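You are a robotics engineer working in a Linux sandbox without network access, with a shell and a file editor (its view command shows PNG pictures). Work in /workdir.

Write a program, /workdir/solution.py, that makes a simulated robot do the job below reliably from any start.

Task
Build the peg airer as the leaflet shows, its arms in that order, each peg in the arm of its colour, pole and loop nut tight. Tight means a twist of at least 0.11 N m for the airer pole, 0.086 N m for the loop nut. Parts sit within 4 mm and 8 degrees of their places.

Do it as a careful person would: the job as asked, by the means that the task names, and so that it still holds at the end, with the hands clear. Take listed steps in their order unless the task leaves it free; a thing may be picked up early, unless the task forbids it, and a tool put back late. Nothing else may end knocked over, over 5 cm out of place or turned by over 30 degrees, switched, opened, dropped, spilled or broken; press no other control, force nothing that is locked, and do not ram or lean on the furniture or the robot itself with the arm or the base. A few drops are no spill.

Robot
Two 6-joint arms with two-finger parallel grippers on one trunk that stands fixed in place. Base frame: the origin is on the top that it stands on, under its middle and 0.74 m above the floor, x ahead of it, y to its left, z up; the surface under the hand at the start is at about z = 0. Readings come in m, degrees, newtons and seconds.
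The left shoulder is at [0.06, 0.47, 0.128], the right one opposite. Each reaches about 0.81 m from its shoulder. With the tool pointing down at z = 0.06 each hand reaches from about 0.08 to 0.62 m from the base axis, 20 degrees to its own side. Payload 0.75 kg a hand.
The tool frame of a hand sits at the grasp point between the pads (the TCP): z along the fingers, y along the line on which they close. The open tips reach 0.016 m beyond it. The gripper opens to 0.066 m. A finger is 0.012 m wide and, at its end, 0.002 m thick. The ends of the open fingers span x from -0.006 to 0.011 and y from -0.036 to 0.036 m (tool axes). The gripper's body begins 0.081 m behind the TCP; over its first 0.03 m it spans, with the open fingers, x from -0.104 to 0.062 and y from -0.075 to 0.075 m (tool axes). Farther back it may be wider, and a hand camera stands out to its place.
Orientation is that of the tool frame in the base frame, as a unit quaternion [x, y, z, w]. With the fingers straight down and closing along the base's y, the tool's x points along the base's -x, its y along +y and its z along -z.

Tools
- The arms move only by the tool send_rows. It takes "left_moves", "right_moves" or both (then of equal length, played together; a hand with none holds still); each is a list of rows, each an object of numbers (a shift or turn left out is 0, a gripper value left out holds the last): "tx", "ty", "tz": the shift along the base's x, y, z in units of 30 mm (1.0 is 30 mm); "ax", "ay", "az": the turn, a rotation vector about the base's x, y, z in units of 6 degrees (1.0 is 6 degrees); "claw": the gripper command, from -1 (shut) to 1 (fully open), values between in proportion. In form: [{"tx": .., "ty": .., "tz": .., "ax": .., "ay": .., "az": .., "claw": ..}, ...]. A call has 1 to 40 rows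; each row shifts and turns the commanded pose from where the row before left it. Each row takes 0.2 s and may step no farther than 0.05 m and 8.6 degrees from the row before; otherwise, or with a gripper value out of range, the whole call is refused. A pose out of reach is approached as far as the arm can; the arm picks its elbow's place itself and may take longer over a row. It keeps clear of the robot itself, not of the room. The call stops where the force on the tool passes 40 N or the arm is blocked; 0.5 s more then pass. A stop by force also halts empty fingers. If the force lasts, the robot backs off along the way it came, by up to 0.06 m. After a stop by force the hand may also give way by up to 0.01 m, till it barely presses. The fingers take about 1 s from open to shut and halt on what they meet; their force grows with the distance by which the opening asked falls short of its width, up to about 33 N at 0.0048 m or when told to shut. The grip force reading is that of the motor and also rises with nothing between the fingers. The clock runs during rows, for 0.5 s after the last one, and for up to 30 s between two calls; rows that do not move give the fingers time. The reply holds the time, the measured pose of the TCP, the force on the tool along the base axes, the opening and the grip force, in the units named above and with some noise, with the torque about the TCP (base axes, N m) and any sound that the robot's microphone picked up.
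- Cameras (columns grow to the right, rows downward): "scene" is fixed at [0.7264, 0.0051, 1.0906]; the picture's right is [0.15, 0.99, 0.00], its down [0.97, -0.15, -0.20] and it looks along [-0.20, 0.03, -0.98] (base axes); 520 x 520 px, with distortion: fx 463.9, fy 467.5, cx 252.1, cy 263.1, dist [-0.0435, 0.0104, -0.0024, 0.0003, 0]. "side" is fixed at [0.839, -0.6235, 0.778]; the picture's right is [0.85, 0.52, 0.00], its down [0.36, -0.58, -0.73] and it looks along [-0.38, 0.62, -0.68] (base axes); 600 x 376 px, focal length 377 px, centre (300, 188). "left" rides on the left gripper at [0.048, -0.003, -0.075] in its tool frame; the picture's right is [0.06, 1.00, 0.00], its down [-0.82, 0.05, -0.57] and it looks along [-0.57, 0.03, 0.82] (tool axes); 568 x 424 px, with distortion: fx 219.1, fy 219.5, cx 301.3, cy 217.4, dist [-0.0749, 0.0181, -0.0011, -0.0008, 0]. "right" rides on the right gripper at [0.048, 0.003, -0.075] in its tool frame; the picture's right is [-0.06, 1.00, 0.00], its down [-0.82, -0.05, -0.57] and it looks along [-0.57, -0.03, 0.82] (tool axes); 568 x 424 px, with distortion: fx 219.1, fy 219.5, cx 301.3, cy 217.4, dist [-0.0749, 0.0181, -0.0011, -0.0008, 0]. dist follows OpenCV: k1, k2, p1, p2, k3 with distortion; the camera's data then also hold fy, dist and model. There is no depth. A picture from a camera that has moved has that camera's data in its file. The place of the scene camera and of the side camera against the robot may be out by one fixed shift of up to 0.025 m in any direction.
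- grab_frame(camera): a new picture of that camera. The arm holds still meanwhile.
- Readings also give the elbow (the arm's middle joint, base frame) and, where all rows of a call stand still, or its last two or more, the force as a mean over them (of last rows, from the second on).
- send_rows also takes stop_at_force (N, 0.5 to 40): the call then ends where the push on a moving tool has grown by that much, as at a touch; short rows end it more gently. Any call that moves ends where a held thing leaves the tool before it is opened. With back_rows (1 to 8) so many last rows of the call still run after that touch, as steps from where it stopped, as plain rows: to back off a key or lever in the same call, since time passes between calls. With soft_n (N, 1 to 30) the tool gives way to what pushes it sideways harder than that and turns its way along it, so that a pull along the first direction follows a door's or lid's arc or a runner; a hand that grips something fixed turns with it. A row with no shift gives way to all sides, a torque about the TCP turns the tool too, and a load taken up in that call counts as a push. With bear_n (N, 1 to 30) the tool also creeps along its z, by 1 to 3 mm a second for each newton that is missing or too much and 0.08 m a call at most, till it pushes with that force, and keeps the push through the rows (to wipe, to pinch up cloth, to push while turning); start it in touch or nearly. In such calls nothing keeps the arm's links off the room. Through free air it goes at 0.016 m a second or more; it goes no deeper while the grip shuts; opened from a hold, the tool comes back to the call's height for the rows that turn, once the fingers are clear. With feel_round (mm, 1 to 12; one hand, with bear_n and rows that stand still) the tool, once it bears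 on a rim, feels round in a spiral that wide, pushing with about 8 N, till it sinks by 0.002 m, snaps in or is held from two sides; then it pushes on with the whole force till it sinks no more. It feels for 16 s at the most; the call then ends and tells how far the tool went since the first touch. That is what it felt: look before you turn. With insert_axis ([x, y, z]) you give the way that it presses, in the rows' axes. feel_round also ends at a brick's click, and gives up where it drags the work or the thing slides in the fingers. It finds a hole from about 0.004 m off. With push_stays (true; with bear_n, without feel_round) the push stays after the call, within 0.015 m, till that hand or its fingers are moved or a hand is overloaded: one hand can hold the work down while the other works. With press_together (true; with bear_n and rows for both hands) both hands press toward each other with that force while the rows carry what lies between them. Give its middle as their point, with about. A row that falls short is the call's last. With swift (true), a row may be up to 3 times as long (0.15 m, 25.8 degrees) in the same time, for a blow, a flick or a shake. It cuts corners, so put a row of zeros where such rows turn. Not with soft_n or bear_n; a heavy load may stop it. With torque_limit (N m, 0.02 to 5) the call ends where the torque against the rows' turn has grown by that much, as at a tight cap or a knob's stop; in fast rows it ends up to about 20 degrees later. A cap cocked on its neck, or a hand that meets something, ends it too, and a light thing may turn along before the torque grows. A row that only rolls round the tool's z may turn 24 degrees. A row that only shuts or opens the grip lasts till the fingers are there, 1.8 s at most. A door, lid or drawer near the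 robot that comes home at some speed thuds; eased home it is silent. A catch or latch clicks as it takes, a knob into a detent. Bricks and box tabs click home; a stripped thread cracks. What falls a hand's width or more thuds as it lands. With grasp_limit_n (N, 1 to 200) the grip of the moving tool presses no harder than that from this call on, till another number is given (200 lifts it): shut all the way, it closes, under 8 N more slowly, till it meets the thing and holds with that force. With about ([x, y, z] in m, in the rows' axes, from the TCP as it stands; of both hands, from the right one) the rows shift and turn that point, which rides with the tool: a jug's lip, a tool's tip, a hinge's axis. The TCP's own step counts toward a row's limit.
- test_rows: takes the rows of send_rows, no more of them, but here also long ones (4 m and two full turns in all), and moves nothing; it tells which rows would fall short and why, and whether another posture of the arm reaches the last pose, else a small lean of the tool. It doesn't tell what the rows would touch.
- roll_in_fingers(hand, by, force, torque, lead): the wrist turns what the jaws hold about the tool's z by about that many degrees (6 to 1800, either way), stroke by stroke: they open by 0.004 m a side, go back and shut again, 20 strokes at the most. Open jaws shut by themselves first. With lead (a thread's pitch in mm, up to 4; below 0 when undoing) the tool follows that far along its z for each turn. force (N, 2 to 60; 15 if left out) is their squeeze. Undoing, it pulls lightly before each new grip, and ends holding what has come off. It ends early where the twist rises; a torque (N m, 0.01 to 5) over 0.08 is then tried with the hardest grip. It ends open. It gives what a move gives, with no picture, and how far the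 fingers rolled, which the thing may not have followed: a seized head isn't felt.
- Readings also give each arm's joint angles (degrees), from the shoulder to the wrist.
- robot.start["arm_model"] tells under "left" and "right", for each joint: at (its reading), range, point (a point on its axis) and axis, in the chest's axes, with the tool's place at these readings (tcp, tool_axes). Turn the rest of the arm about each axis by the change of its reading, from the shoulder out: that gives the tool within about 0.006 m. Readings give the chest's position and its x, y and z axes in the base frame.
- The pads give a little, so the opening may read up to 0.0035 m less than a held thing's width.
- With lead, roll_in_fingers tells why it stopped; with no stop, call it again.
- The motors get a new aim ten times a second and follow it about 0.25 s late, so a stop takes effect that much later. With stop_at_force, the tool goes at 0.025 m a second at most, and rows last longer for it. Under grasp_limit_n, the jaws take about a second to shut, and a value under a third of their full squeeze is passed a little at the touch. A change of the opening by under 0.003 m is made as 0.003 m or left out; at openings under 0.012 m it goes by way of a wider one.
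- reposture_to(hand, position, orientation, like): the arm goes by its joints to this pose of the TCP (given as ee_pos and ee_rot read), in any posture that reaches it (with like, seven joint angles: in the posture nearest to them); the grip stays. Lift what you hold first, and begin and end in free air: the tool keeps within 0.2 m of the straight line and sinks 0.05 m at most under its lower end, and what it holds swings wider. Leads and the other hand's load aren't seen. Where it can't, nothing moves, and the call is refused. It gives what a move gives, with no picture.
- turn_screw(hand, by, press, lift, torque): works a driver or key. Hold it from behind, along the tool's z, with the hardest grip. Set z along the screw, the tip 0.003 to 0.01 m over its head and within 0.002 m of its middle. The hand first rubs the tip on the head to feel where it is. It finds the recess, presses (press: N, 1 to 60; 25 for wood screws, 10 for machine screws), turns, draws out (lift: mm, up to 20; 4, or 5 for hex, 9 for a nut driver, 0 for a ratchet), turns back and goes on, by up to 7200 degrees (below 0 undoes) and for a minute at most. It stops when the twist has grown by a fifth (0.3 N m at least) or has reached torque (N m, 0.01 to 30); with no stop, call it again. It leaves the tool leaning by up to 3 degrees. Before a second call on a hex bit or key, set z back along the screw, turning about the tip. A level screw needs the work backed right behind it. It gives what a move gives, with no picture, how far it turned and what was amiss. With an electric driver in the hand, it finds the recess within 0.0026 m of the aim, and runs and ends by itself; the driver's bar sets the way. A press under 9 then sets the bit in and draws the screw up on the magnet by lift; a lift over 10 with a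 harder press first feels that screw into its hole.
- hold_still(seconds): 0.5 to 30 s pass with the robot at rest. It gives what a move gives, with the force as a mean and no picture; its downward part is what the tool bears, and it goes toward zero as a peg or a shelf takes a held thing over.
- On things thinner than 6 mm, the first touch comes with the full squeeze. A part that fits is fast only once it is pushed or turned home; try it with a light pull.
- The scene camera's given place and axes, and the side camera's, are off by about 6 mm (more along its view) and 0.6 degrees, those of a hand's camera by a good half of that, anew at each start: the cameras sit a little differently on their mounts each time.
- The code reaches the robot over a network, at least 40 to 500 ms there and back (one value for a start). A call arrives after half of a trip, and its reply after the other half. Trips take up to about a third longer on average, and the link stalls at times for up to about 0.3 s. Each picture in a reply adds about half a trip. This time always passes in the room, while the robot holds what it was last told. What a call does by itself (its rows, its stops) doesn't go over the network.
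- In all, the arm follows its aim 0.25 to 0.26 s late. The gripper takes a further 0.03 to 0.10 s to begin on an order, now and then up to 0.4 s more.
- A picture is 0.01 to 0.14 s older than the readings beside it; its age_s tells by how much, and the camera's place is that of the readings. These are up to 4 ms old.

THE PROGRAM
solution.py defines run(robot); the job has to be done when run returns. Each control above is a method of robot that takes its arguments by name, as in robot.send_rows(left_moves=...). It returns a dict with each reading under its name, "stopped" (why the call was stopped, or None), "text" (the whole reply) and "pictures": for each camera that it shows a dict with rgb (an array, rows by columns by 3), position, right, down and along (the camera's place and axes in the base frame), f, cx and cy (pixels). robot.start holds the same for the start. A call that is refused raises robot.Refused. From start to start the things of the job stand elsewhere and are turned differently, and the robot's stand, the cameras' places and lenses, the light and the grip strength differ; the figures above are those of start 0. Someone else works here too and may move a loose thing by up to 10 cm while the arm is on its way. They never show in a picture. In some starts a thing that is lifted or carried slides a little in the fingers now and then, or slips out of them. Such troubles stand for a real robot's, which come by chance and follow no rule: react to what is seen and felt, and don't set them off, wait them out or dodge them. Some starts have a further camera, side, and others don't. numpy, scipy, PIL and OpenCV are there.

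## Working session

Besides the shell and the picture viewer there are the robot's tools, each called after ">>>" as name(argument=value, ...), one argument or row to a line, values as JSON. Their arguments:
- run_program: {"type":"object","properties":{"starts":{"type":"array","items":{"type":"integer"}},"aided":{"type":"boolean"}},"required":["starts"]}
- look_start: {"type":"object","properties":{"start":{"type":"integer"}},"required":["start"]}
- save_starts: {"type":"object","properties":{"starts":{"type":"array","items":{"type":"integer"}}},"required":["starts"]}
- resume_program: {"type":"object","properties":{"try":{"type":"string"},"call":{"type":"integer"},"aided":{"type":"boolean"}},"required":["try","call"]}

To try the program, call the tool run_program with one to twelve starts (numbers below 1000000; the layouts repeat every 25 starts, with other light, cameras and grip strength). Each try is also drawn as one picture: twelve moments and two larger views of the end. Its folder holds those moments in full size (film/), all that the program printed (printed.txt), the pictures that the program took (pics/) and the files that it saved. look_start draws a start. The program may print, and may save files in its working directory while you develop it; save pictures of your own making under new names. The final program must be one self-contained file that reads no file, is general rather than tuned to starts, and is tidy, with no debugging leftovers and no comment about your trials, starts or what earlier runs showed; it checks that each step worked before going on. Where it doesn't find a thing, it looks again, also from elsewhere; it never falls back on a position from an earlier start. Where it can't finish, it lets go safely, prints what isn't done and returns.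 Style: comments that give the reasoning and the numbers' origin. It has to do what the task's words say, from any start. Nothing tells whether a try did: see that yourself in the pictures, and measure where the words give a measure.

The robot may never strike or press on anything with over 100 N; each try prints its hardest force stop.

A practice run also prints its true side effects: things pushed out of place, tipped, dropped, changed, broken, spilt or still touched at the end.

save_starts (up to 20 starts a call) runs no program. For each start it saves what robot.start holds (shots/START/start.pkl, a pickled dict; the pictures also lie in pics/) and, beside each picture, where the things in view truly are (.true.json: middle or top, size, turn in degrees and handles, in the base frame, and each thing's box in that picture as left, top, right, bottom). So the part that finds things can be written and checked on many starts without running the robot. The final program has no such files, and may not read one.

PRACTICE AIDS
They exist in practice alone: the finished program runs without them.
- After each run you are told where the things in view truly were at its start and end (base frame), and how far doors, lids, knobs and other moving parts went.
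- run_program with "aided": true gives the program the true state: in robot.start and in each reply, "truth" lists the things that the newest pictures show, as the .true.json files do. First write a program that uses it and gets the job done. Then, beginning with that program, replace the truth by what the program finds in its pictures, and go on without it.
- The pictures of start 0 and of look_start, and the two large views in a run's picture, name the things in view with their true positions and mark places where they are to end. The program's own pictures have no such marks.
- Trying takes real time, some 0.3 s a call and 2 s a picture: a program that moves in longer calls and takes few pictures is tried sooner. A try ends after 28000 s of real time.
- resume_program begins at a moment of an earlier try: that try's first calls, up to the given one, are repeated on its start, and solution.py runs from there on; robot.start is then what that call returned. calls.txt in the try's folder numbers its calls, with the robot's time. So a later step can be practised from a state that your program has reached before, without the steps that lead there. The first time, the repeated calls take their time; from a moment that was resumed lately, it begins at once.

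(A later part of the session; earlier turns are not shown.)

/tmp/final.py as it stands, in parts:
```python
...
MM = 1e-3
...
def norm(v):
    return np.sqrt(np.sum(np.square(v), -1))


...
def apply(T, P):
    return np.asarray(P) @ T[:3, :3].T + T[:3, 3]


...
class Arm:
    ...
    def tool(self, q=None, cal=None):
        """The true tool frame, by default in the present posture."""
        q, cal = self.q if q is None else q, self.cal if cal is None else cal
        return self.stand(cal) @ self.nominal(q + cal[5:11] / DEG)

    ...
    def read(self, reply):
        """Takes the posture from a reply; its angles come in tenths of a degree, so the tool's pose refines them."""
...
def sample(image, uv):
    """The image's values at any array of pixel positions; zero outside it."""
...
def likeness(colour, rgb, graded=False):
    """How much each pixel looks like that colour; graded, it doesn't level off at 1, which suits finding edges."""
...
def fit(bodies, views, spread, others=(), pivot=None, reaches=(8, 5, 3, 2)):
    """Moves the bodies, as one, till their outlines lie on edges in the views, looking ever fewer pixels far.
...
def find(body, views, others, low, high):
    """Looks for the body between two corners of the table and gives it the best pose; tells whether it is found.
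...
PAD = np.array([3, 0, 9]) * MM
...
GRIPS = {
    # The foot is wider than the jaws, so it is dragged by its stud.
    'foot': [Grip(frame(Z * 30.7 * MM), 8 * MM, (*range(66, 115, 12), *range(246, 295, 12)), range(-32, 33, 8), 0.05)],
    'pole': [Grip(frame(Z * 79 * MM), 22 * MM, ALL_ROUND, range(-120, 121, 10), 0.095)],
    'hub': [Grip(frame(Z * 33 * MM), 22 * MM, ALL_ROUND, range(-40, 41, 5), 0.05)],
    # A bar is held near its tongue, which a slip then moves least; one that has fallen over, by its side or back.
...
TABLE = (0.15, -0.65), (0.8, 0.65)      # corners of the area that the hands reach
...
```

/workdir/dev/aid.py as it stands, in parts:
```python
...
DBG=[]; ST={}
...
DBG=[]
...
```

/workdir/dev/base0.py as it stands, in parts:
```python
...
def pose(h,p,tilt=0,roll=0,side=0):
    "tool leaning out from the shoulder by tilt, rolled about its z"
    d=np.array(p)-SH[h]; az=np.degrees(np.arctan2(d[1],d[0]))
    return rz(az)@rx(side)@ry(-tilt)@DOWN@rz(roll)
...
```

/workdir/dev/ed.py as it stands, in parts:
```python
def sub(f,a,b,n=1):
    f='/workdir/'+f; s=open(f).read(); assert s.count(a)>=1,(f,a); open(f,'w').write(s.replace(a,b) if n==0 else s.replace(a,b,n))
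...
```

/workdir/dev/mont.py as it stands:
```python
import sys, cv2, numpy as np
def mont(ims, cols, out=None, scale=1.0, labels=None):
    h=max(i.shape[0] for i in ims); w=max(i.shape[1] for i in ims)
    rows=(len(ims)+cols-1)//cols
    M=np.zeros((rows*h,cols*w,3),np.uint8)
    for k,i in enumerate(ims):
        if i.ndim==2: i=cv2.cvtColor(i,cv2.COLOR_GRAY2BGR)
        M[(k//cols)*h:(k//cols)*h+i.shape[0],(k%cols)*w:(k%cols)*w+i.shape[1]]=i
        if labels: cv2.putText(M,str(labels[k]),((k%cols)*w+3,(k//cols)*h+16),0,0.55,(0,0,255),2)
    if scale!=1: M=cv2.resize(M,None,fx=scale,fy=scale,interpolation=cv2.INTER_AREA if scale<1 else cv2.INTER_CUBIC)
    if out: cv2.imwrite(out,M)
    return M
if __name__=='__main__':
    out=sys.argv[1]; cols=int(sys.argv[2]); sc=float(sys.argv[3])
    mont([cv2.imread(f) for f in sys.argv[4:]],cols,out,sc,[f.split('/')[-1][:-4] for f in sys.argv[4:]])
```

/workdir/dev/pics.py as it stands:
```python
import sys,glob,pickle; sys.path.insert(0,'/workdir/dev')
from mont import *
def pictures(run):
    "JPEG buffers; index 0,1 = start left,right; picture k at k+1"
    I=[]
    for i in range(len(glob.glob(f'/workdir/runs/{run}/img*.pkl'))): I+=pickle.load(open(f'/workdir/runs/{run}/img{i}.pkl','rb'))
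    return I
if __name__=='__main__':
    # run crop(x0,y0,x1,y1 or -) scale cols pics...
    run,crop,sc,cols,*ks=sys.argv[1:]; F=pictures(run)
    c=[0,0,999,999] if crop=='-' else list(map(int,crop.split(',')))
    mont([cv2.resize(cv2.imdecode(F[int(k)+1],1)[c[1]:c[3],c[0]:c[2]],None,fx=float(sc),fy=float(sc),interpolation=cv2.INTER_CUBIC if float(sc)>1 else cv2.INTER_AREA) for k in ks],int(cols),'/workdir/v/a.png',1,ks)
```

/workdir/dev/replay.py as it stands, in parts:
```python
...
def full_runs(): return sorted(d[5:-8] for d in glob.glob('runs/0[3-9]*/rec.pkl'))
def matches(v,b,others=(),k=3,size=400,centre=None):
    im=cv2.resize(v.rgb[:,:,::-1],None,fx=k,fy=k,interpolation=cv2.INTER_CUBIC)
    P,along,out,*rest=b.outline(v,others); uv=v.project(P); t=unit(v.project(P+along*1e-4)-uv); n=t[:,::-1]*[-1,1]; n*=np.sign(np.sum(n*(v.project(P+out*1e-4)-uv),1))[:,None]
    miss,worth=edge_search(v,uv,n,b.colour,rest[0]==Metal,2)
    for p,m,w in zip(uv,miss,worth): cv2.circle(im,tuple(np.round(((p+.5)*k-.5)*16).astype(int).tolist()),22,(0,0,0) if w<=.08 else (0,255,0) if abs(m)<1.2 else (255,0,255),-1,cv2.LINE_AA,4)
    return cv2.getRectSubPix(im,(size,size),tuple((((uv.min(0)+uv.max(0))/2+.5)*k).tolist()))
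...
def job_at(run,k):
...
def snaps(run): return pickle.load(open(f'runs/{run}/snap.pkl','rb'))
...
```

View /workdir/v/a.png

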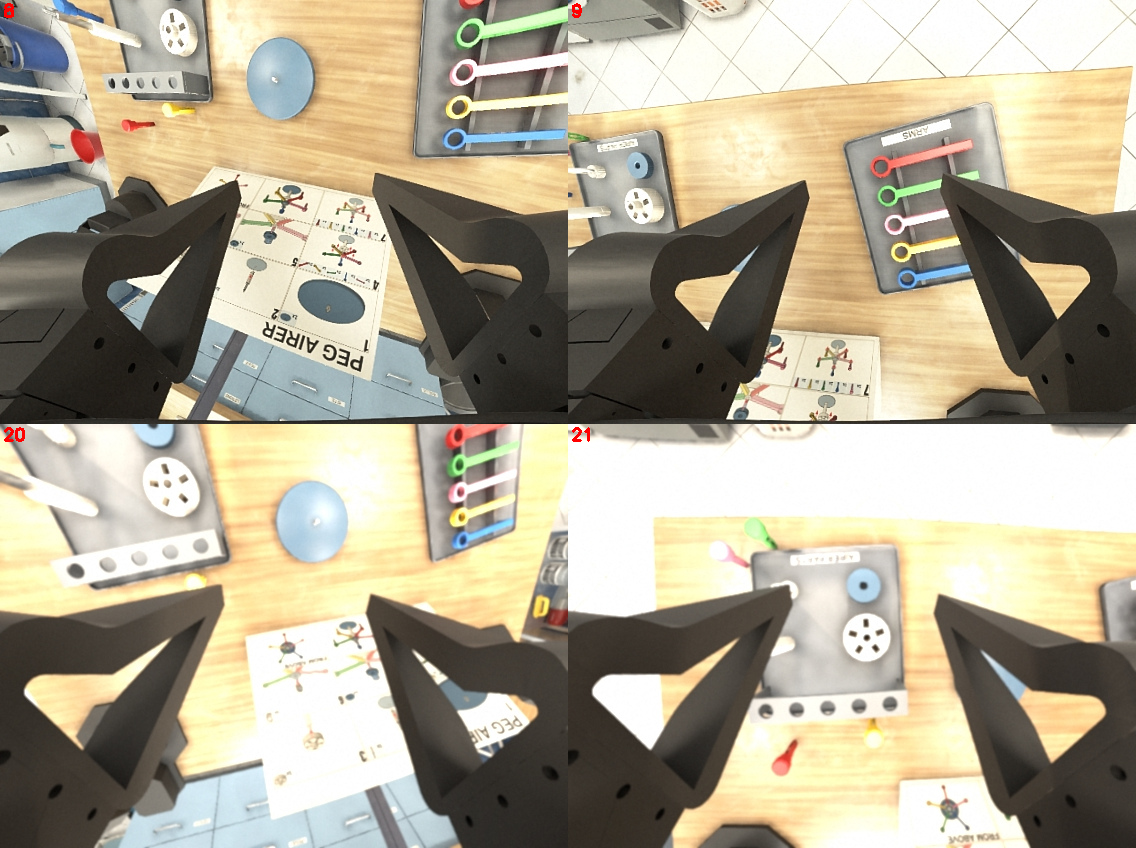

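```bash
cd /workdir && cat src/b_view.py src/e_find.py
```

```text
# ---------------------------------------------------------------- pictures

# Corners of one finger in mm, as its hand's camera shows it: tool x, distance from the pad's face, tool z.
BLADE = np.array([(8, 0.5, 16.5), (8, 3, 16.5), (-1, 0.5, 16), (-1, 3, 16), (20, 7, -37), (20, 22, -37),
                  (-28, 7, -54), (-28, 22, -54), (-25, 8, -70), (20, 8, -70)]) * MM
KNUCKLE = np.array([(x, y, z) for x, z in ((12, -33), (20, -37), (23, -44), (22, -70), (0, -70)) for y in (8, 33)]) * MM


def fingers(corners, width):
    """Points of one finger, placed on both at that opening."""
    return [(corners + Y * width / 2) * [1, side, 1] for side in (1, -1)]


class View:
    """A hand camera's picture, with its lens, its true pose T and the mask, clear, of what the fingers don't hide."""

    def __init__(self, arm, picture):
        self.arm, self.rgb, self.width = arm, np.ascontiguousarray(picture['rgb']), arm.width
        self.focal = np.array([picture['f'], picture.get('fy', picture['f'])])
        self.centre = np.array([picture['cx'], picture['cy']])
        self.lens = np.array(picture.get('dist', np.zeros(5)), float)
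        u, _, v = np.linalg.svd(np.c_[picture['right'], picture['down'], picture['along']])
        given = frame(picture['position'], u @ v)
        before = arm.nominal(arm.q)
        if arm.mount is None:
            arm.mount = inv(before) @ given
        # The arm creeps on after a move; the camera's place in the picture's data tells how far.
        crept = untwist(inv(before) @ given @ inv(arm.mount))
        self.q = arm.q + arm.joint_step(before[:3, :3] @ crept[:3], before[:3, :3] @ crept[3:])
        self.place()
        # White balance by the fingers, which are in every picture and of a slightly warm dark grey.
        dark = self.rgb[(self.clear == 0) & (self.rgb.max(2) < 110) & (self.rgb.max(2) > 20)].mean(0)
        self.gain = np.float32((dark.mean() * np.array([1.04, 1, 0.98]) / dark) ** 0.85)
        self.smooth = cv2.GaussianBlur(self.rgb, (0, 0), 0.6)

    def colours(self, uv):
        return sample(self.smooth, uv) * self.gain

    def shows(self, uv):
        return sample(self.clear, uv) > 0

    def place(self):
        """Works out the pose and the mask from the arm's present calibration."""
        self.T = self.arm.camera(self.q)
        hidden = np.zeros(self.rgb.shape[:2], np.uint8)
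        for corners in fingers(BLADE, self.width) + fingers(KNUCKLE, self.width):
            C = apply(inv(self.T) @ self.arm.tool(self.q), corners)
            C = C[cv2.convexHull(np.float32(C[:, :2] / C[:, 2:]), returnPoints=False).ravel()]
            outline = np.linspace(C, np.roll(C, -1, 0), 8, axis=1).reshape(-1, 3)
            cv2.fillPoly(hidden, [np.int32(self.pixels(outline))], 1)
        hidden[0] = hidden[-8:] = hidden[:, 0] = hidden[:, -1] = 1
        self.clear = 1 - cv2.dilate(hidden, np.ones((7, 7)))

    def pixels(self, C):
        """Where points in the camera's frame show; the distortion is capped outside the picture, lest it fold back."""
        x, y = np.moveaxis(C[..., :2] / np.maximum(C[..., 2:], MM), -1, 0)
        k1, k2, p1, p2, k3 = self.lens
        r = np.minimum(x * x + y * y, 5)
        g = 1 + r * (k1 + r * (k2 + r * k3)) + np.clip(2 * (p1 * y + p2 * x), -0.1, 0.1)
        return np.stack([x * g + p2 * r, y * g + p1 * r], -1) * self.focal + self.centre

    def project(self, P):
        return self.pixels(apply(inv(self.T), P))

    def rays(self, uv):
        K = np.array([[self.focal[0], 0, self.centre[0]], [0, self.focal[1], self.centre[1]], [0, 0, 1]])
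        flat = cv2.undistortPointsIter(np.reshape(uv, (-1, 1, 2)).astype(float), K, self.lens, None, None, (1, 20, 0))
        return unit(np.c_[flat[:, 0], np.ones(len(flat))])


def sample(image, uv):
    """The image's values at any array of pixel positions; zero outside it."""
    shape = uv.shape[:-1] + image.shape[2:]
    if not uv.size:
        return np.zeros(shape)
    grid = np.float32(np.clip(uv, -9, 9999)).reshape(len(uv), -1, 2)
    return cv2.remap(image, grid, None, cv2.INTER_LINEAR).reshape(shape)


COLOURS = ('red', 'yellow', 'green', 'blue', 'pink')
# The plastics as they look after white balance: hue (the direction of red - green, green - blue), how strictly it is
# held to, and the saturations between which a pixel comes to count. Red is strict, to keep it from wood and from pink.
HUES = {'red': (0, 4, 0.04, 0.16), 'yellow': (87, 1.2, 0.045, 0.12), 'green': (140, 1.5, 0.02, 0.09),
        'blue': (237, 1.5, 0.085, 0.15), 'pink': (-38, 0.7, 0.002, 0.03), 'slate': (228, 1.2, 0.018, 0.055)}


def likeness(colour, rgb, graded=False):
    """How much each pixel looks like that colour; graded, it doesn't level off at 1, which suits finding edges."""
    r, g, b = np.moveaxis(rgb + 6, -1, 0)
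    u, v = (r - g) / (r + g + b), (g - b) / (r + g + b)
    if colour == 'white':
        return np.maximum(1 + 1.5 * np.log(np.minimum(r, b) / 255) - 4 * np.hypot(u, v), -1)
    if colour == 'grey':
        like = 1.4 - np.hypot(u + 0.012, v + 0.02) / 0.06
        return like if graded else np.clip(like, 0, 1)
    hue, strict, none, full = HUES[colour]
    c, s = float(np.cos(hue * DEG)), float(np.sin(hue * DEG))
    tint = c * u + s * v - strict * abs(c * v - s * u)
    bright = (r + g + b) / 500
    if graded:
        like = np.maximum(tint, 0) / full * bright
    else:
        like = np.clip((tint - none) / (full - none), 0, 1)
    # Pink is so pale that noise in shadows and the fringes of red would pass for it, and a lit face burns out to white.
    if colour == 'pink':
        burnt = graded * np.clip((np.minimum(r, b) - 235) / 20, 0, 1)
        return np.maximum(like * np.minimum(bright, 1) ** 2 * (1 - likeness('red', rgb)), burnt)
    return like * (1 - likeness('blue', rgb)) if colour == 'slate' and not graded else like


# ---------------------------------------------------------------- finding things

CELL = 3 * MM
# How each thing can rest, as laid out and then as fallen: its pose (a tray's floor is 4 mm up), the turns about the
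# vertical that are worth trying, and how far it may tilt.
RESTS = {
    'foot': [(frame(), [0], 0)],
    'pole': [(frame(Z * 4 * MM), [0], 0.3), (frame(Z * 13 * MM, ry(90)), range(0, 360, 8), 3)],
    'hub': [(frame(Z * 4 * MM), range(0, 72, 9), 0.3)],
    'disc': [(frame(Z * 4 * MM), [0], 0.3)],
    'nut': [(frame(Z * 4 * MM), range(0, 180, 20), 0.3), (frame(Z * 16 * MM, rx(100)), range(0, 360, 15), 8)],
    'arm': [(frame(Z * 6 * MM), range(0, 360, 6), 0.5), (frame(Z * MM, ry(7.5)), range(0, 360, 6), 4),
            (frame(Z * 9 * MM, ry(-4) @ rx(90)), range(0, 360, 6), 4),
            (frame(Z * 9 * MM, ry(-4) @ rx(-90)), range(0, 360, 6), 4),
            (frame(Z * 34 * MM, rx(180)), range(0, 360, 6), 4)],
    'peg': [(frame(Z * 2 * MM), [0], 0.5), (frame(Z * 8 * MM, ry(85)), range(0, 360, 15), 8),
            (frame(Z * 78 * MM, rx(180)), [0], 0.5)],
    'parts tray': [(frame(), range(-90, 90, 5), 0), (frame(), range(90, 270, 5), 0)],
    'arm tray': [(frame(), range(-90, 90, 5), 0)],
}


def layers(body, views, others, ground):
    """A function of height: how much of the body's colour the views agree on, over each ground cell.

    Only at a thing's true height do views from different places agree. The leaflet's drawings and known things of the
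    same colour are masked out, and views from over 0.4 m away count for little.
    """
    images = []
    for view in views:
        clear = np.float32(view.clear)
        for other in others:
            if other is not body and (other.colour == body.colour or other.kind == 'leaflet'):
                C = apply(inv(view.T) @ other.T, other.points)
                C = C[C[:, 2] > 0.03]
                if len(C) > 2:
                    hull = cv2.convexHull(np.int32(view.pixels(C)))
                    cv2.polylines(cv2.fillConvexPoly(clear, hull, 0), [hull], True, 0, 5)
        images.append(np.dstack([likeness(body.colour, view.smooth * view.gain) * clear, clear]))

    @functools.cache
    def layer(height):
        total = np.full(ground.shape[:2] + (2,), [0, 0.15])
        for view, image in zip(views, images):
            C = apply(inv(view.T), ground + Z * height)
            total += sample(image, view.pixels(C)) * ((C[..., 2] > 0.03) / (1 + (norm(C) / 0.4) ** 6))[..., None]
        return np.float32(total[..., 0] / total[..., 1])
    return layer


def grown(cells):
    """Each level of cells, widened by three cells all round."""
    return np.array([cv2.dilate(level, cv2.getStructuringElement(cv2.MORPH_ELLIPSE, (7, 7))) for level in cells])


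def slices(body, pose):
    """Level slices through a resting body as matched filters: positive in it, negative in a band round it."""
    extent = apply(pose, np.concatenate([solid.edges(X + Z)[0] for solid in body.drawn]))
    n = int(norm(extent[:, :2]).max() / CELL) + 5
    heights = np.arange(2 * MM, extent[:, 2].max(), 7 * MM)
    z, x, y = np.meshgrid(heights, *[np.arange(-n, n + 1) * CELL] * 2, indexing='ij')
    P = apply(inv(pose), np.stack([x, y, z], -1))
    inside = np.zeros(z.shape, np.float32)
    for solid in body.drawn:
        inside[solid.distance(P) < 0] = not isinstance(solid, Pocket)
    band = grown(inside) * (1 - np.maximum.accumulate(inside))
    inside *= grown(band)
    return [(h, level) for h, level in zip(heights, inside / inside.sum() - 0.8 * band / band.sum()) if level.any()], n


def find(body, views, others, low, high):
    """Looks for the body between two corners of the table and gives it the best pose; tells whether it is found.

    For each way of resting, the three best matches by colour are fitted by their outline in the nearest views.
    """
    x, y = np.meshgrid(np.arange(low[0], high[0], CELL), np.arange(low[1], high[1], CELL), indexing='ij')
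    ground = np.dstack([x, y, 0 * x])
    layer = layers(body, views, others, ground)
    top, found = 0.08, [(0, 0, body.T)]
    for fallen, (pose, turns, tilt) in enumerate(RESTS[body.kind]):
        filters, n = slices(body, pose)
        turners = [cv2.getRotationMatrix2D((n, n), turn, 1) for turn in turns]
        scores = np.array([sum(cv2.filter2D(layer(h), -1, cv2.warpAffine(level, M, level.shape),
                                            borderType=cv2.BORDER_REPLICATE) for h, level in filters) for M in turners])
        top = max(top, scores.max())
        for _ in range(3):
            k, i, j = np.unravel_index(scores.argmax(), scores.shape)
            score, body.T = scores[k, i, j], frame(ground[i, j], rz(turns[k])) @ pose
            if score < 0.6 * top:
                break
            scores[:, norm(ground - ground[i, j]) < 0.02] = -1
            near = sorted((view for view in views if len(body.outline(view, others)[0]) > 12),
                          key=lambda view: norm(view.T[:3, 3] - body.T[:3, 3]))[:7]
            support, _ = fit([body], near, (8, 8, 3 if tilt else 0, tilt, tilt, 8), others)
            if tilt > 1:
                support, _ = fit([body], near, (8,) * 6, others, frame(apply(body.T, body.points.mean(0))))
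            sunk = apply(body.T, body.points)[:, 2].min() < -5 * MM
            # Glare and labels are white, too, so white parts need the best outline.
            if not sunk and support > (0.6 if body.colour == 'white' else 0.35 if score > 0.4 else 0.5):
                found.append((support + 0.6 * score - 0.1 * bool(fallen), support, body.T))
            DBG.append((round(float(score), 2), round(float(support), 2)))
        _, support, body.T = max(found, key=first)
        if support > 0.78 and not fallen:
            break
    return support > 0


def read_leaflet(points, views):
    """The leaflet as a body, and the bars' colours in its figure from above, anticlockwise; None if it isn't seen.

    The sheet leans at 60 degrees in front of the trunk, and its plane is the one that the features there lie in.
    """
    normal, offset = main_plane(points[(abs(points - [0.2, 0, 0.16]) < [0.2, 0.35, 0.13]).all(1)], 60)
    across = unit(np.cross(Z, normal))
    sheet = frame(X * offset / normal[0], np.c_[across, np.cross(normal, across), normal])
    # Flatten its lowest 110 mm, at a pixel a millimetre and with the paper made white, from the three sharpest views.
    x, y = np.meshgrid(np.arange(-350, 351), np.arange(110))
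    pages, sharpness = [], []
    for view in views:
        C = apply(inv(view.T) @ sheet, np.dstack([x, y, 0 * x]) * MM)
        uv = view.pixels(C)
        seen = view.shows(uv) & (C[..., 2] > 0)
        page = np.float32(np.log(view.colours(uv) + 5))
        pages.append(page - cv2.blur(cv2.dilate(cv2.blur(page, (5, 5)), np.ones((41, 41))), (21, 21)))
        sharpness.append(seen * (view.T[:3, 3] @ normal - offset) / norm(C) ** 2)
    page = np.median(np.take_along_axis(np.array(pages), np.argsort(sharpness, 0)[-3:, ..., None], 0), 0)
    # The figure is a star: a dark disc of 16 mm radius, with five spokes from 20 to 38 mm out.
    x, y = np.meshgrid(*[np.arange(-39, 40)] * 2)
    out, turn = np.hypot(x, y), np.arctan2(y, x) / DEG + 90
    spokes = (abs(wrap(turn, 72)) * DEG * out < 3) & (abs(out - 29) < 9)
    match = cv2.matchTemplate(np.float32(-page.mean(2)), np.float32(spokes * 0.6 + (out < 16)), cv2.TM_CCOEFF_NORMED)
    _, score, _, (i, j) = cv2.minMaxLoc(match)
    inks = [page[j:j + 79, i:i + 79][spokes & (abs(wrap(turn - 72 * k)) < 36)].mean(0) for k in range(5)]
    hues = np.array([bearing([r - g, g - b]) for r, g, b in inks])
    order = min(itertools.permutations(COLOURS), key=lambda order: norm(wrap(hues - [HUES[c][0] for c in order])))
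    note('leaflet', score, j, hues, order)
    if score < 0.6:
        return None, None
    # The star is printed 133 mm to the right of the sheet's middle.
    return Body('leaflet', 'paper', sheet @ frame(X * (i + 39 - 350 - 133) * MM)), order
```

```bash
cd /workdir && python3 dev/pics.py 044_start418 - 1 2 80 105 155 22; python3 - <<'EOF'
exec(open('/workdir/dev/replay.py').read())
for run in full_runs():
    if run[:3]<'043': continue
    F=pictures(run); o=[]
    for k in (8,9,20,21):
        im=cv2.imdecode(F[k+1],1); o.append((round(float((im.min(2)>248).mean()),2),int(np.median(im))))
    print(run,o)
EOF
```

```text
043_start301 [(0.0, 144), (0.0, 163), (0.0, 120), (0.0, 153)]
043_start302 [(0.0, 144), (0.0, 171), (0.0, 143), (0.0, 176)]
043_start303 [(0.0, 147), (0.01, 180), (0.01, 148), (0.01, 185)]
043_start307 [(0.0, 127), (0.0, 168), (0.02, 155), (0.08, 188)]
043_start308 [(0.0, 96), (0.0, 110), (0.0, 137), (0.0, 161)]
043_start309 [(0.0, 119), (0.0, 137), (0.0, 124), (0.0, 147)]
043_start310 [(0.01, 151), (0.07, 163), (0.0, 134), (0.0, 155)]
043_start311 [(0.0, 149), (0.0, 153), (0.01, 153), (0.01, 181)]
043_start313 [(0.0, 122), (0.0, 153), (0.0, 128), (0.01, 169)]
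043_start319 [(0.01, 157), (0.0, 158), (0.08, 171), (0.03, 187)]
043_start320 [(0.0, 147), (0.0, 151), (0.0, 135), (0.0, 168)]
043_start321 [(0.0, 103), (0.0, 132), (0.0, 107), (0.0, 142)]
044_start400 [(0.0, 134), (0.0, 172), (0.0, 121), (0.0, 161)]
044_start404 [(0.0, 116), (0.0, 135), (0.0, 115), (0.01, 162)]
044_start405 [(0.0, 108), (0.0, 149), (0.0, 145), (0.01, 183)]
044_start406 [(0.0, 143), (0.0, 150), (0.03, 157), (0.2, 194)]
044_start412 [(0.0, 144), (0.0, 169), (0.0, 136), (0.02, 164)]
044_start414 [(0.0, 140), (0.0, 164), (0.01, 155), (0.16, 183)]
044_start415 [(0.0, 120), (0.0, 146), (0.01, 139), (0.03, 182)]
044_start416 [(0.0, 136), (0.0, 154), (0.01, 142), (0.0, 155)]
044_start417 [(0.0, 149), (0.0, 171), (0.0, 142), (0.0, 176)]
044_start418 [(0.01, 146), (0.1, 174), (0.12, 198), (0.28, 224)]
044_start422 [(0.0, 138), (0.0, 156), (0.0, 127), (0.0, 155)]
044_start423 [(0.0, 118), (0.0, 150), (0.0, 128), (0.0, 167)]
```

View /workdir/v/a.png

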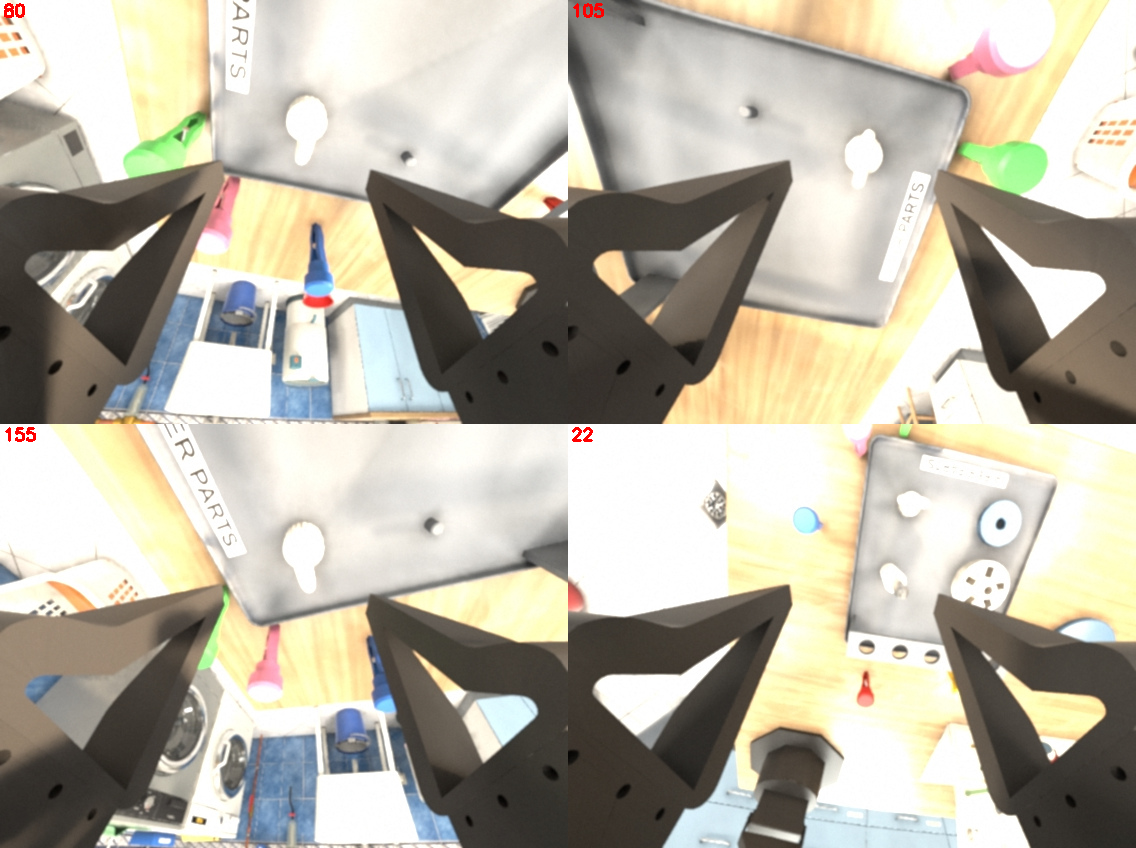

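```bash
cd /workdir && cat > /tmp/t22.py <<'EOF'
exec(open('/workdir/dev/replay.py').read())
J,v=job_at('044_start418',80); print(v.gain)
for p in ((306,120),(340,120),(270,130),(306,85)):
    c=v.smooth[p[1],p[0]]; print(c,(c*v.gain).round(),likeness('white',c*v.gain))
EOF
python3 /tmp/t22.py; grep -h " leaflet " runs/04[1-4]*/log.txt | cut -d' ' -f4- | cut -c1-120; cat src/c_calib.py | sed -n 1,89p
```

```text
[0.9559 0.9939 1.0791]
[254 254 254] [243. 252. 274.] 0.8426939
[245 240 229] [234. 239. 247.] 0.85817224
[215 211 202] [206. 210. 218.] 0.662646
[231 225 213] [221. 224. 230.] 0.78484774
leaflet 0.88 15 [ 5.9 77.3 134.7 -124.3 -10.6] ('red', 'yellow', 'green', 'blue', 'pink')
leaflet 0.89 15 [ 9.2 72. 131.5 -116.2 -9.2] ('red', 'yellow', 'green', 'blue', 'pink')
leaflet 0.89 15 [ 7.6 73. 131.8 -115.2 -8.9] ('red', 'yellow', 'green', 'blue', 'pink')
leaflet 0.88 14 [ 8.1 73.2 129.1 -116.1 -8.7] ('red', 'yellow', 'green', 'blue', 'pink')
leaflet 0.88 15 [ 6.3 74.6 132.1 -120.9 -8.6] ('red', 'yellow', 'green', 'blue', 'pink')
leaflet 0.89 15 [ 5.2 73.6 135. -118.5 -12.9] ('red', 'yellow', 'green', 'blue', 'pink')
leaflet 0.89 15 [ 8.3 72.7 132.1 -115.4 -11.7] ('red', 'yellow', 'green', 'blue', 'pink')
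leaflet 0.89 15 [ 11.1 72.1 128.9 -119.1 -9.1] ('red', 'yellow', 'green', 'blue', 'pink')
leaflet 0.89 15 [ -1.1 70.5 139.2 -110.9 -18.5] ('red', 'yellow', 'green', 'blue', 'pink')
leaflet 0.88 15 [ 9.7 74.7 129.9 -122.5 -7.3] ('red', 'yellow', 'green', 'blue', 'pink')
leaflet 0.89 16 [ -2.8 77. 144.1 -125. -21.3] ('red', 'yellow', 'green', 'blue', 'pink')
leaflet 0.88 16 [ 11.3 74.1 125.5 -119.1 -3.8] ('red', 'yellow', 'green', 'blue', 'pink')
leaflet 0.88 15 [ 2.9 74.5 135.9 -118.1 -14. ] ('red', 'yellow', 'green', 'blue', 'pink')
leaflet 0.89 16 [ 7.1 73.6 133.3 -116.6 -8.6] ('red', 'yellow', 'green', 'blue', 'pink')
leaflet 0.89 15 [ 10.5 74.4 131.9 -119. -7. ] ('red', 'yellow', 'green', 'blue', 'pink')
leaflet 0.89 16 [ 9.5 72.1 126.9 -117.2 -6. ] ('red', 'yellow', 'green', 'blue', 'pink')
leaflet 0.9 15 [ -1. 69.7 140.9 -113.9 -17.4] ('red', 'yellow', 'green', 'blue', 'pink')
leaflet 0.89 15 [ -1.1 74.8 141.6 -117.6 -20. ] ('red', 'yellow', 'green', 'blue', 'pink')
leaflet 0.9 15 [ 1.6 74. 137.8 -117.2 -15.2] ('red', 'yellow', 'green', 'blue', 'pink')
leaflet 0.89 15 [ 10.6 72. 128. -114. -11.3] ('red', 'yellow', 'green', 'blue', 'pink')
leaflet 0.89 15 [ 4.9 74.3 134.8 -119.4 -12.4] ('red', 'yellow', 'green', 'blue', 'pink')
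leaflet 0.9 15 [ 5.8 69.3 136.1 -114.6 -11.7] ('red', 'yellow', 'green', 'blue', 'pink')
leaflet 0.89 15 [ 5.7 72.5 132.2 -115.3 -9.1] ('red', 'yellow', 'green', 'blue', 'pink')
leaflet 0.88 16 [ 3. 77.9 137. -123.9 -15. ] ('red', 'yellow', 'green', 'blue', 'pink')
leaflet 0.89 15 [ 1.1 72.6 137.1 -116.2 -15.6] ('red', 'yellow', 'green', 'blue', 'pink')
leaflet 0.9 15 [ 6.5 63.5 127.2 -106.1 -8.4] ('red', 'yellow', 'green', 'blue', 'pink')
leaflet 0.9 15 [ 9.6 64.9 122.7 -115. -7.5] ('red', 'yellow', 'green', 'blue', 'pink')
leaflet 0.89 16 [ 5.2 73.4 134.9 -116.8 -12.3] ('red', 'yellow', 'green', 'blue', 'pink')
leaflet 0.89 15 [ 7.9 72.4 131.2 -111. -9. ] ('red', 'yellow', 'green', 'blue', 'pink')
leaflet 0.88 16 [ 0.3 74.8 137.8 -116.3 -17. ] ('red', 'yellow', 'green', 'blue', 'pink')
leaflet 0.9 15 [ 1.5 67.5 140.4 -111.6 -16.1] ('red', 'yellow', 'green', 'blue', 'pink')
leaflet 0.89 15 [ 7.2 73.1 133.5 -121.4 -11.8] ('red', 'yellow', 'green', 'blue', 'pink')
leaflet 0.9 15 [ 7.4 70.9 129.4 -112.2 -10.4] ('red', 'yellow', 'green', 'blue', 'pink')
leaflet 0.88 16 [ 10.3 73.6 128. -121.2 -6.8] ('red', 'yellow', 'green', 'blue', 'pink')
leaflet 0.9 15 [ 9.8 71.8 131.8 -121.2 -11. ] ('red', 'yellow', 'green', 'blue', 'pink')
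leaflet 0.9 15 [ 5. 73.7 137.1 -120.4 -13.1] ('red', 'yellow', 'green', 'blue', 'pink')
leaflet 0.89 15 [ 7.4 72.6 130.1 -114.6 -8.2] ('red', 'yellow', 'green', 'blue', 'pink')
leaflet 0.89 16 [ 35.1 76.6 101.3 65.7 35.4] ('pink', 'green', 'blue', 'yellow', 'red')
leaflet 0.89 16 [ 6.1 70.3 131.2 -112.8 -11.3] ('red', 'yellow', 'green', 'blue', 'pink')
leaflet 0.89 15 [ 11.8 70.4 129.5 -110.7 -12.8] ('red', 'yellow', 'green', 'blue', 'pink')


# ---------------------------------------------------------------- self-calibration

# An arm's unknown errors and their likely size, after the robot's description: its base's shift (3) and tilt (2), the
# joints' zeros (6), and its camera's shift (3) and turn (3) on the mount.
CAL_SPREAD = np.r_[np.full(3, 5 * MM), np.array([0.5, 0.5, 1, 1, 1, 3, 2, 3]) * DEG,
                   np.full(3, 4 * MM), np.full(3, 0.35 * DEG)]


def bare_wood(view):
    """The mask of what has the table top's colour."""
    r, g, b = np.moveaxis(np.log(cv2.blur(view.rgb, (3, 3)) * view.gain + 1), 2, 0)
    return cv2.erode(np.uint8((abs(g - b - 0.22) < 0.13) & (abs(r - g - 0.11) < 0.14)) & view.clear, np.ones((9, 9)))


def matched_rays(views):
    """Features that two views share: which views, the ray in each, and whether the feature is on wood."""
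    sift, found = cv2.SIFT_create(1200, contrastThreshold=0.012), []
    for view in views:
        points, marks = sift.detectAndCompute(cv2.cvtColor(view.rgb, cv2.COLOR_RGB2GRAY), view.clear)
        # OpenCV's SIFT reports places a quarter of a pixel too far right and down.
        uv = np.array([p.pt for p in points]) - 0.25
        found.append((view.rays(uv), np.sqrt(marks / marks.sum(1, keepdims=True)), sample(bare_wood(view), uv) > 0))
    which, rays, wooden = [], [], []
    for i, j in itertools.combinations(range(len(views)), 2):
        gap = 1 - found[i][1] @ found[j][1].T
        best, nearest = gap.argmin(1), np.partition(gap, 1, axis=1)
        sure = (nearest[:, 0] < 0.6 * nearest[:, 1]) & (gap.argmin(0)[best] == np.arange(len(best)))
        which += [(i, j)] * sure.sum()
        rays.append(np.stack([found[i][0][sure], found[j][0][best[sure]]], 1))
        wooden.append(found[i][2][sure] & found[j][2][best[sure]])
    return np.array(which), np.concatenate(rays), np.concatenate(wooden)


def calibrate(arms, views):
    """Finds the arms' errors that make the rays to each shared feature meet, and returns those features' places.

    Rays alone cannot tell what is level, so the wood's grain is also held to z = 0, once it is sharp enough.
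    """
    which, rays, wooden = matched_rays(views)
    spread = np.tile(CAL_SPREAD, 2)

    def meet(x):
        """For errors x: the rays' misses in pixels, where they meet, how far away, and the sine of their angle."""
        cal = dict(zip(arms, (x * spread).reshape(2, -1)))
        T = np.array([view.arm.camera(view.q, cal[view.arm]) for view in views])
        a, b = np.einsum('nkij,nkj->kni', T[which, :3, :3], rays)
        start, end = T[which.T, :3, 3]
        base = end - start
        skew = np.sum(base * np.cross(a, b), 1) / np.hypot(norm(np.cross(base, a)), norm(np.cross(base, b)))
        on_top = start + a * (start[:, 2] / np.maximum(-a[:, 2], 0.1))[:, None]
        off_top = np.sum(unit(on_top - end) * unit(np.cross(b, np.cross(base, b))), 1) / np.sqrt(2)
        across = np.cross(a, b)
        depth = np.sum(np.cross(base, b) * across, 1) / np.maximum(np.sum(across ** 2, 1), 1e-9)
        return np.r_[skew, off_top] * views[0].focal[0], start + a * depth[:, None], depth, norm(across)

    x = np.zeros(len(spread))
    # Gauss-Newton steps; the misses that still count (scale, in pixels) narrow down, which sheds false matches.
    for scale in (12, 8, 6, 4, 3, 2, 1.5, 1, 1, 1, 0.7, 0.7, 0.7, 0.5, 0.5, 0.5, 0.5, 0.5):
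        miss, points, depth, parallax = meet(x)
        n = len(points)
        weight = (depth > 0.1) / (1 + (miss[:n] / scale / 2) ** 2) ** 2
        flat = np.zeros(n)
        if scale <= 1:
            good = (weight > 0.5) & (parallax > 0.15) & (abs(points[:, 2]) < 0.03) & wooden
            normal, offset = main_plane(points[good], 0)
            flat = weight * good / (1 + ((points @ normal - offset) / (3 * MM)) ** 2) ** 2
        weight = np.r_[weight, flat]
        J = np.array([meet(x + step)[0] - miss for step in np.eye(len(x)) * 1e-3]).T / 1e-3
        prior = (2 * scale) ** 2
        x -= np.linalg.solve(J.T @ (J * weight[:, None]) + prior * np.eye(len(x)), J.T @ (weight * miss) + prior * x)
    for arm, cal in zip(arms, (x * spread).reshape(2, -1)):
        arm.cal = cal
    for view in views:
        view.place()
    note('matches', n, (weight[:n] > 0.5).sum(), (flat > 0.3).sum(), np.median(abs(miss[:n])))
    return points[(weight[:n] > 0.5) & (parallax > 0.15)]


def main_plane(P, slope):
    """The plane (upward normal, offset) that most of the points lie in, of about that slope in degrees."""
    three = P[np.random.default_rng(0).integers(len(P), size=(400, 3))]
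    normals = unit(np.cross(three[:, 1] - three[:, 0], three[:, 2] - three[:, 0]))
    near = abs(P @ normals.T - np.sum(normals * three[:, 0], 1)) < 2.5 * MM
    P = P[near[:, np.argmax(near.sum(0) * (abs(np.arccos(abs(normals[:, 2])) / DEG - slope) < 5))]]
    normal = np.linalg.eigh(np.cov(P.T))[1][:, 0]
    normal *= np.sign(normal[2])
    return normal, normal @ P.mean(0)
```

```bash
cd /workdir && cp -r src src_v9 && cat > /tmp/e5.py <<'EOF'
exec(open('/workdir/dev/ed.py').read())
sub(B,"""        self.smooth = cv2.GaussianBlur(self.rgb, (0, 0), 0.6)

    def colours(self, uv):
        return sample(self.smooth, uv) * self.gain
""","""        self.smooth = cv2.GaussianBlur(self.rgb, (0, 0), 0.6)

    def balanced(self, rgb):
        \"\"\"Colours after white balance; what is burnt out has lost its cast, and stays white.\"\"\"
        return rgb * (self.gain + (1 - self.gain) * burnt(rgb)[..., None])

    def colours(self, uv):
        return self.balanced(sample(self.smooth, uv))
""")
sub(B,"""class View:""","""def burnt(rgb):
    \"\"\"How far each pixel is burnt out by too much light, from 0 to 1.\"\"\"
    return np.clip((np.float32(np.minimum(rgb[..., 0], rgb[..., 2])) - 235) / 20, 0, 1)


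class View:""")
sub(B,"""        burnt = graded * np.clip((np.minimum(r, b) - 235) / 20, 0, 1)
        return np.maximum(like * np.minimum(bright, 1) ** 2 * (1 - likeness('red', rgb)), burnt)
""","""        return np.maximum(like * np.minimum(bright, 1) ** 2 * (1 - likeness('red', rgb)), graded * burnt(rgb + 6))
""")
sub(B,"- 4 * np.hypot(u, v), -1)","- 4 * np.hypot(u, v) + BOOST * burnt(rgb), -1)")
sub(E,"view.smooth * view.gain","view.balanced(view.smooth)")
EOF
python3 /tmp/e5.py; cat dev/aid.py; cat > /tmp/t23.py <<'EOF'
exec(open('/workdir/dev/replay.py').read())
note=lambda *a:0
run='044_start418'; S=snaps(run)
for k,s in enumerate(S,1):
    if s['by'][0]!='take': continue
    row=[k]
    for BOOST in (0,.15,.3,.5):
        J,v=job_at(run,k); tip=apply(v.arm.tool(),PAD)
        b=min((t for t in J.scene.things if t.kind in GRIPS),key=lambda t:norm((apply(t.T,GRIPS[t.kind][0].pose[:3,3])-tip)[:2]))
        if b.colour!='white': break
        T=b.T; sup,n=fit([b],[v],(4,4,.5,.3,.3,5),J.scene.things,None,(14,8,5,3,2)); row+=[str(b),round(float(sup),2),((b.T-T)[:2,3]/MM).round(1)]
    else: print(*row)
for BOOST in (0,.15,.3,.5):
    J,v=job_at(run,81)
    for n in (4,8,12):
        DBG.clear(); ok=find(J.nut,J.V[81:81+n],J.scene.things,*TABLE); print(BOOST,n,ok,J.nut.T[:3,3].round(3),DBG)
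EOF
python3 /tmp/t23.py
```

```text
import pickle
np.set_printoptions(precision=4, suppress=True, linewidth=200)
DBG=[]; ST={}
def note(*a): print(*[np.round(x,2) if isinstance(x,(np.ndarray,float)) else x for x in a])
CAL0={'left':[-6.86,-1.55,0.01,0.17,-0.47,-0.33,0.88,-0.68,1.27,-1.1,0.58,-0.1,1.87,-1.36,-0.08,0.08,0.08],'right':[-2.08,2.07,-0.33,-0.11,-0.23,1.43,0.17,-0.05,-4.28,-0.58,4.66,3.03,0.86,-4.91,-0.03,0.29,0.25]}
def arms(robot,anchor=(1,1)):
    first=robot.hold_still(seconds=0.5); A=[Arm(robot,n,first) for n in ('left','right')]
    for a,k in zip(A,anchor):
        a.cal=np.array(CAL0[a.name])*np.r_[[MM]*3,[DEG]*8,[MM]*3,[DEG]*3]
        if k: a.anchor()
        else: a.aim=a.q-a.sag
    return A
def truth(robot,cam='side',show=()):
    T={t['name']:t for t in robot.grab_frame(camera=cam)['truth']}
    for n in T:
        if any(s in n for s in show): print('  T',n,T[n]['centre'],T[n]['yaw'],T[n]['tilt'],T[n]['foot_top_z'])
    return T
def say(a,tag=''):
    r=a.reply; n=a.name
    note(tag,n[0],r['clock'],a.tool()[:3,3]/MM,'F',r[n+'_ft_force'],r[n+'_moment'],'w',round(a.width*1e3,1),'g',r[n+'_grasp_force'],{k:v for k,v in r.items() if not k.startswith(('left','right','chest','text','pictures','truth','clock','stops so','stopped in')) and v})
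def at(a,p,lean=0,roll=0,heading=None):
    p=np.array(p,float); return frame(p,pointing(bearing(p-a.shoulder) if heading is None else heading,lean,roll))
def goto(a,T): a.swing(a.joints(T))
def lookat(a,target,dist,heading,elev):
    "camera ray to target at elev degrees below horizontal, 15 deg above the camera axis"
    lean=90-elev-25
    R=pointing(heading,lean); d=rz(heading)@np.array([np.cos(elev*DEG),0,-np.sin(elev*DEG)])
    return frame(np.array(target)-d*dist-R@[0.048,0,-0.075],R)
DBG=[]

TR=[]
def trace(*a): TR.append(np.round(np.r_[a]/MM,1).tolist())
def traced():
    s=f"{len(TR)} {[t[2] for t in TR[::2]]} {TR[-1:]}"; TR.clear(); return s
def note_fit(bodies,support,fits,pivot,poses,before):
    P = frame(before[0][:3, 3]) if pivot is None else pivot
    note('  refit', 'airer' if len(bodies) > 2 else bodies[0], float(support), [round(f[0]) for f in fits] if len(fits) > 1 else '', fits[0][2] - 5, untwist(inv(P) @ poses[0] @ inv(before[0]) @ P) / np.repeat([MM, DEG], 3))
29 white pole 0.7 [-2.3 -0.5] white pole 0.68 [-2.5 -0.5] white pole 0.7 [-2.5 -0.5] white pole 0.7 [-2.6 -0.6]
36 white hub 0.82 [0.5 0.5] white hub 0.83 [0.5 0.6] white hub 0.85 [0.5 0.6] white hub 0.85 [0.5 0.7]
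80 white nut 0.37 [-1.1  0.7] white nut 0.39 [-1.1  0.7] white nut 0.4 [-1.1  0.7] white nut 0.42 [-1.   0.7]
105 white nut 0.4 [-1.7  0.4] white nut 0.42 [-1.8  0.6] white nut 0.5 [-1.9  0.7] white nut 0.48 [-2.1  0.8]
130 white nut 0.42 [-1.3  0.4] white nut 0.43 [-1.3  0.4] white nut 0.47 [-1.4  0.4] white nut 0.47 [-1.5  0.4]
155 white nut 0.52 [-0.8  0.3] white nut 0.53 [-0.9  0.2] white nut 0.55 [-0.9  0.3] white nut 0.55 [-0.9  0.3]
180 white nut 0.37 [-1.2 -0.6] white nut 0.36 [-1.2 -0.5] white nut 0.37 [-1.2 -0.5] white nut 0.41 [-1.2 -0.6]
205 white nut 0.38 [-1.1  0.2] white nut 0.42 [-1.2  0.2] white nut 0.4 [-1.1  0.2] white nut 0.38 [-1.1  0.2]
0 4 False [0.582 0.381 0.005] [(0.41, 0.41), (0.39, 0.04), (0.37, 0.09), (0.32, 0.01), (0.32, 0.21), (0.3, 0.19)]
0 8 False [0.582 0.381 0.005] [(0.37, 0.56), (0.32, 0.23), (0.31, 0.17), (0.31, 0.27), (0.3, 0.27), (0.3, 0.16)]
0 12 False [0.582 0.381 0.005] [(0.37, 0.57), (0.32, 0.21), (0.31, 0.16), (0.31, 0.3), (0.3, 0.31), (0.29, 0.1)]
0.15 4 False [0.582 0.381 0.005] [(0.45, 0.57), (0.43, 0.41), (0.43, 0.04), (0.35, 0.16), (0.35, 0.01), (0.34, 0.11)]
0.15 8 False [0.582 0.381 0.005] [(0.46, 0.56), (0.36, 0.25), (0.35, 0.2), (0.35, 0.24), (0.34, 0.29), (0.34, 0.15)]
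0.15 12 False [0.582 0.381 0.005] [(0.46, 0.58), (0.36, 0.22), (0.34, 0.18), (0.35, 0.18), (0.34, 0.32), (0.34, 0.15)]
0.3 4 False [0.582 0.381 0.005] [(0.54, 0.57), (0.46, 0.41), (0.46, 0.06), (0.4, 0.09), (0.39, 0.15), (0.38, 0.28)]
0.3 8 False [0.582 0.381 0.005] [(0.55, 0.56), (0.4, 0.23), (0.38, 0.2), (0.41, 0.22), (0.38, 0.16), (0.37, 0.33)]
0.3 12 False [0.582 0.381 0.005] [(0.55, 0.58), (0.4, 0.21), (0.38, 0.22), (0.41, 0.2), (0.38, 0.34), (0.38, 0.15)]
0.5 4 False [0.582 0.381 0.005] [(0.66, 0.57), (0.5, 0.08), (0.49, 0.41), (0.49, 0.11), (0.45, 0.16), (0.43, 0.38)]
0.5 8 False [0.582 0.381 0.005] [(0.67, 0.57), (0.45, 0.16), (0.43, 0.21), (0.49, 0.23), (0.44, 0.17), (0.43, 0.31)]
0.5 12 False [0.582 0.381 0.005] [(0.67, 0.58), (0.46, 0.2), (0.44, 0.24), (0.49, 0.27), (0.44, 0.29), (0.44, 0.16)]
```

```bash
cd /workdir && cat > /tmp/t24.py <<'EOF'
exec(open('/workdir/dev/replay.py').read())
note=lambda *a:0
run='044_start418'; BOOST=.3; I=[]
for k in (80,105,130,155,180,205):
    J,v=job_at(run,k); b=J.nut
    fit([b],[v],(4,4,.5,.3,.3,5),J.scene.things,None,(14,8,5,3,2)); I.append(matches(v,b,J.scene.things,4,380))
cv2.imwrite('v/a.png',np.vstack([np.hstack(I[:3]),np.hstack(I[3:])]))
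EOF
python3 /tmp/t24.py
```

```text
(no output)
```

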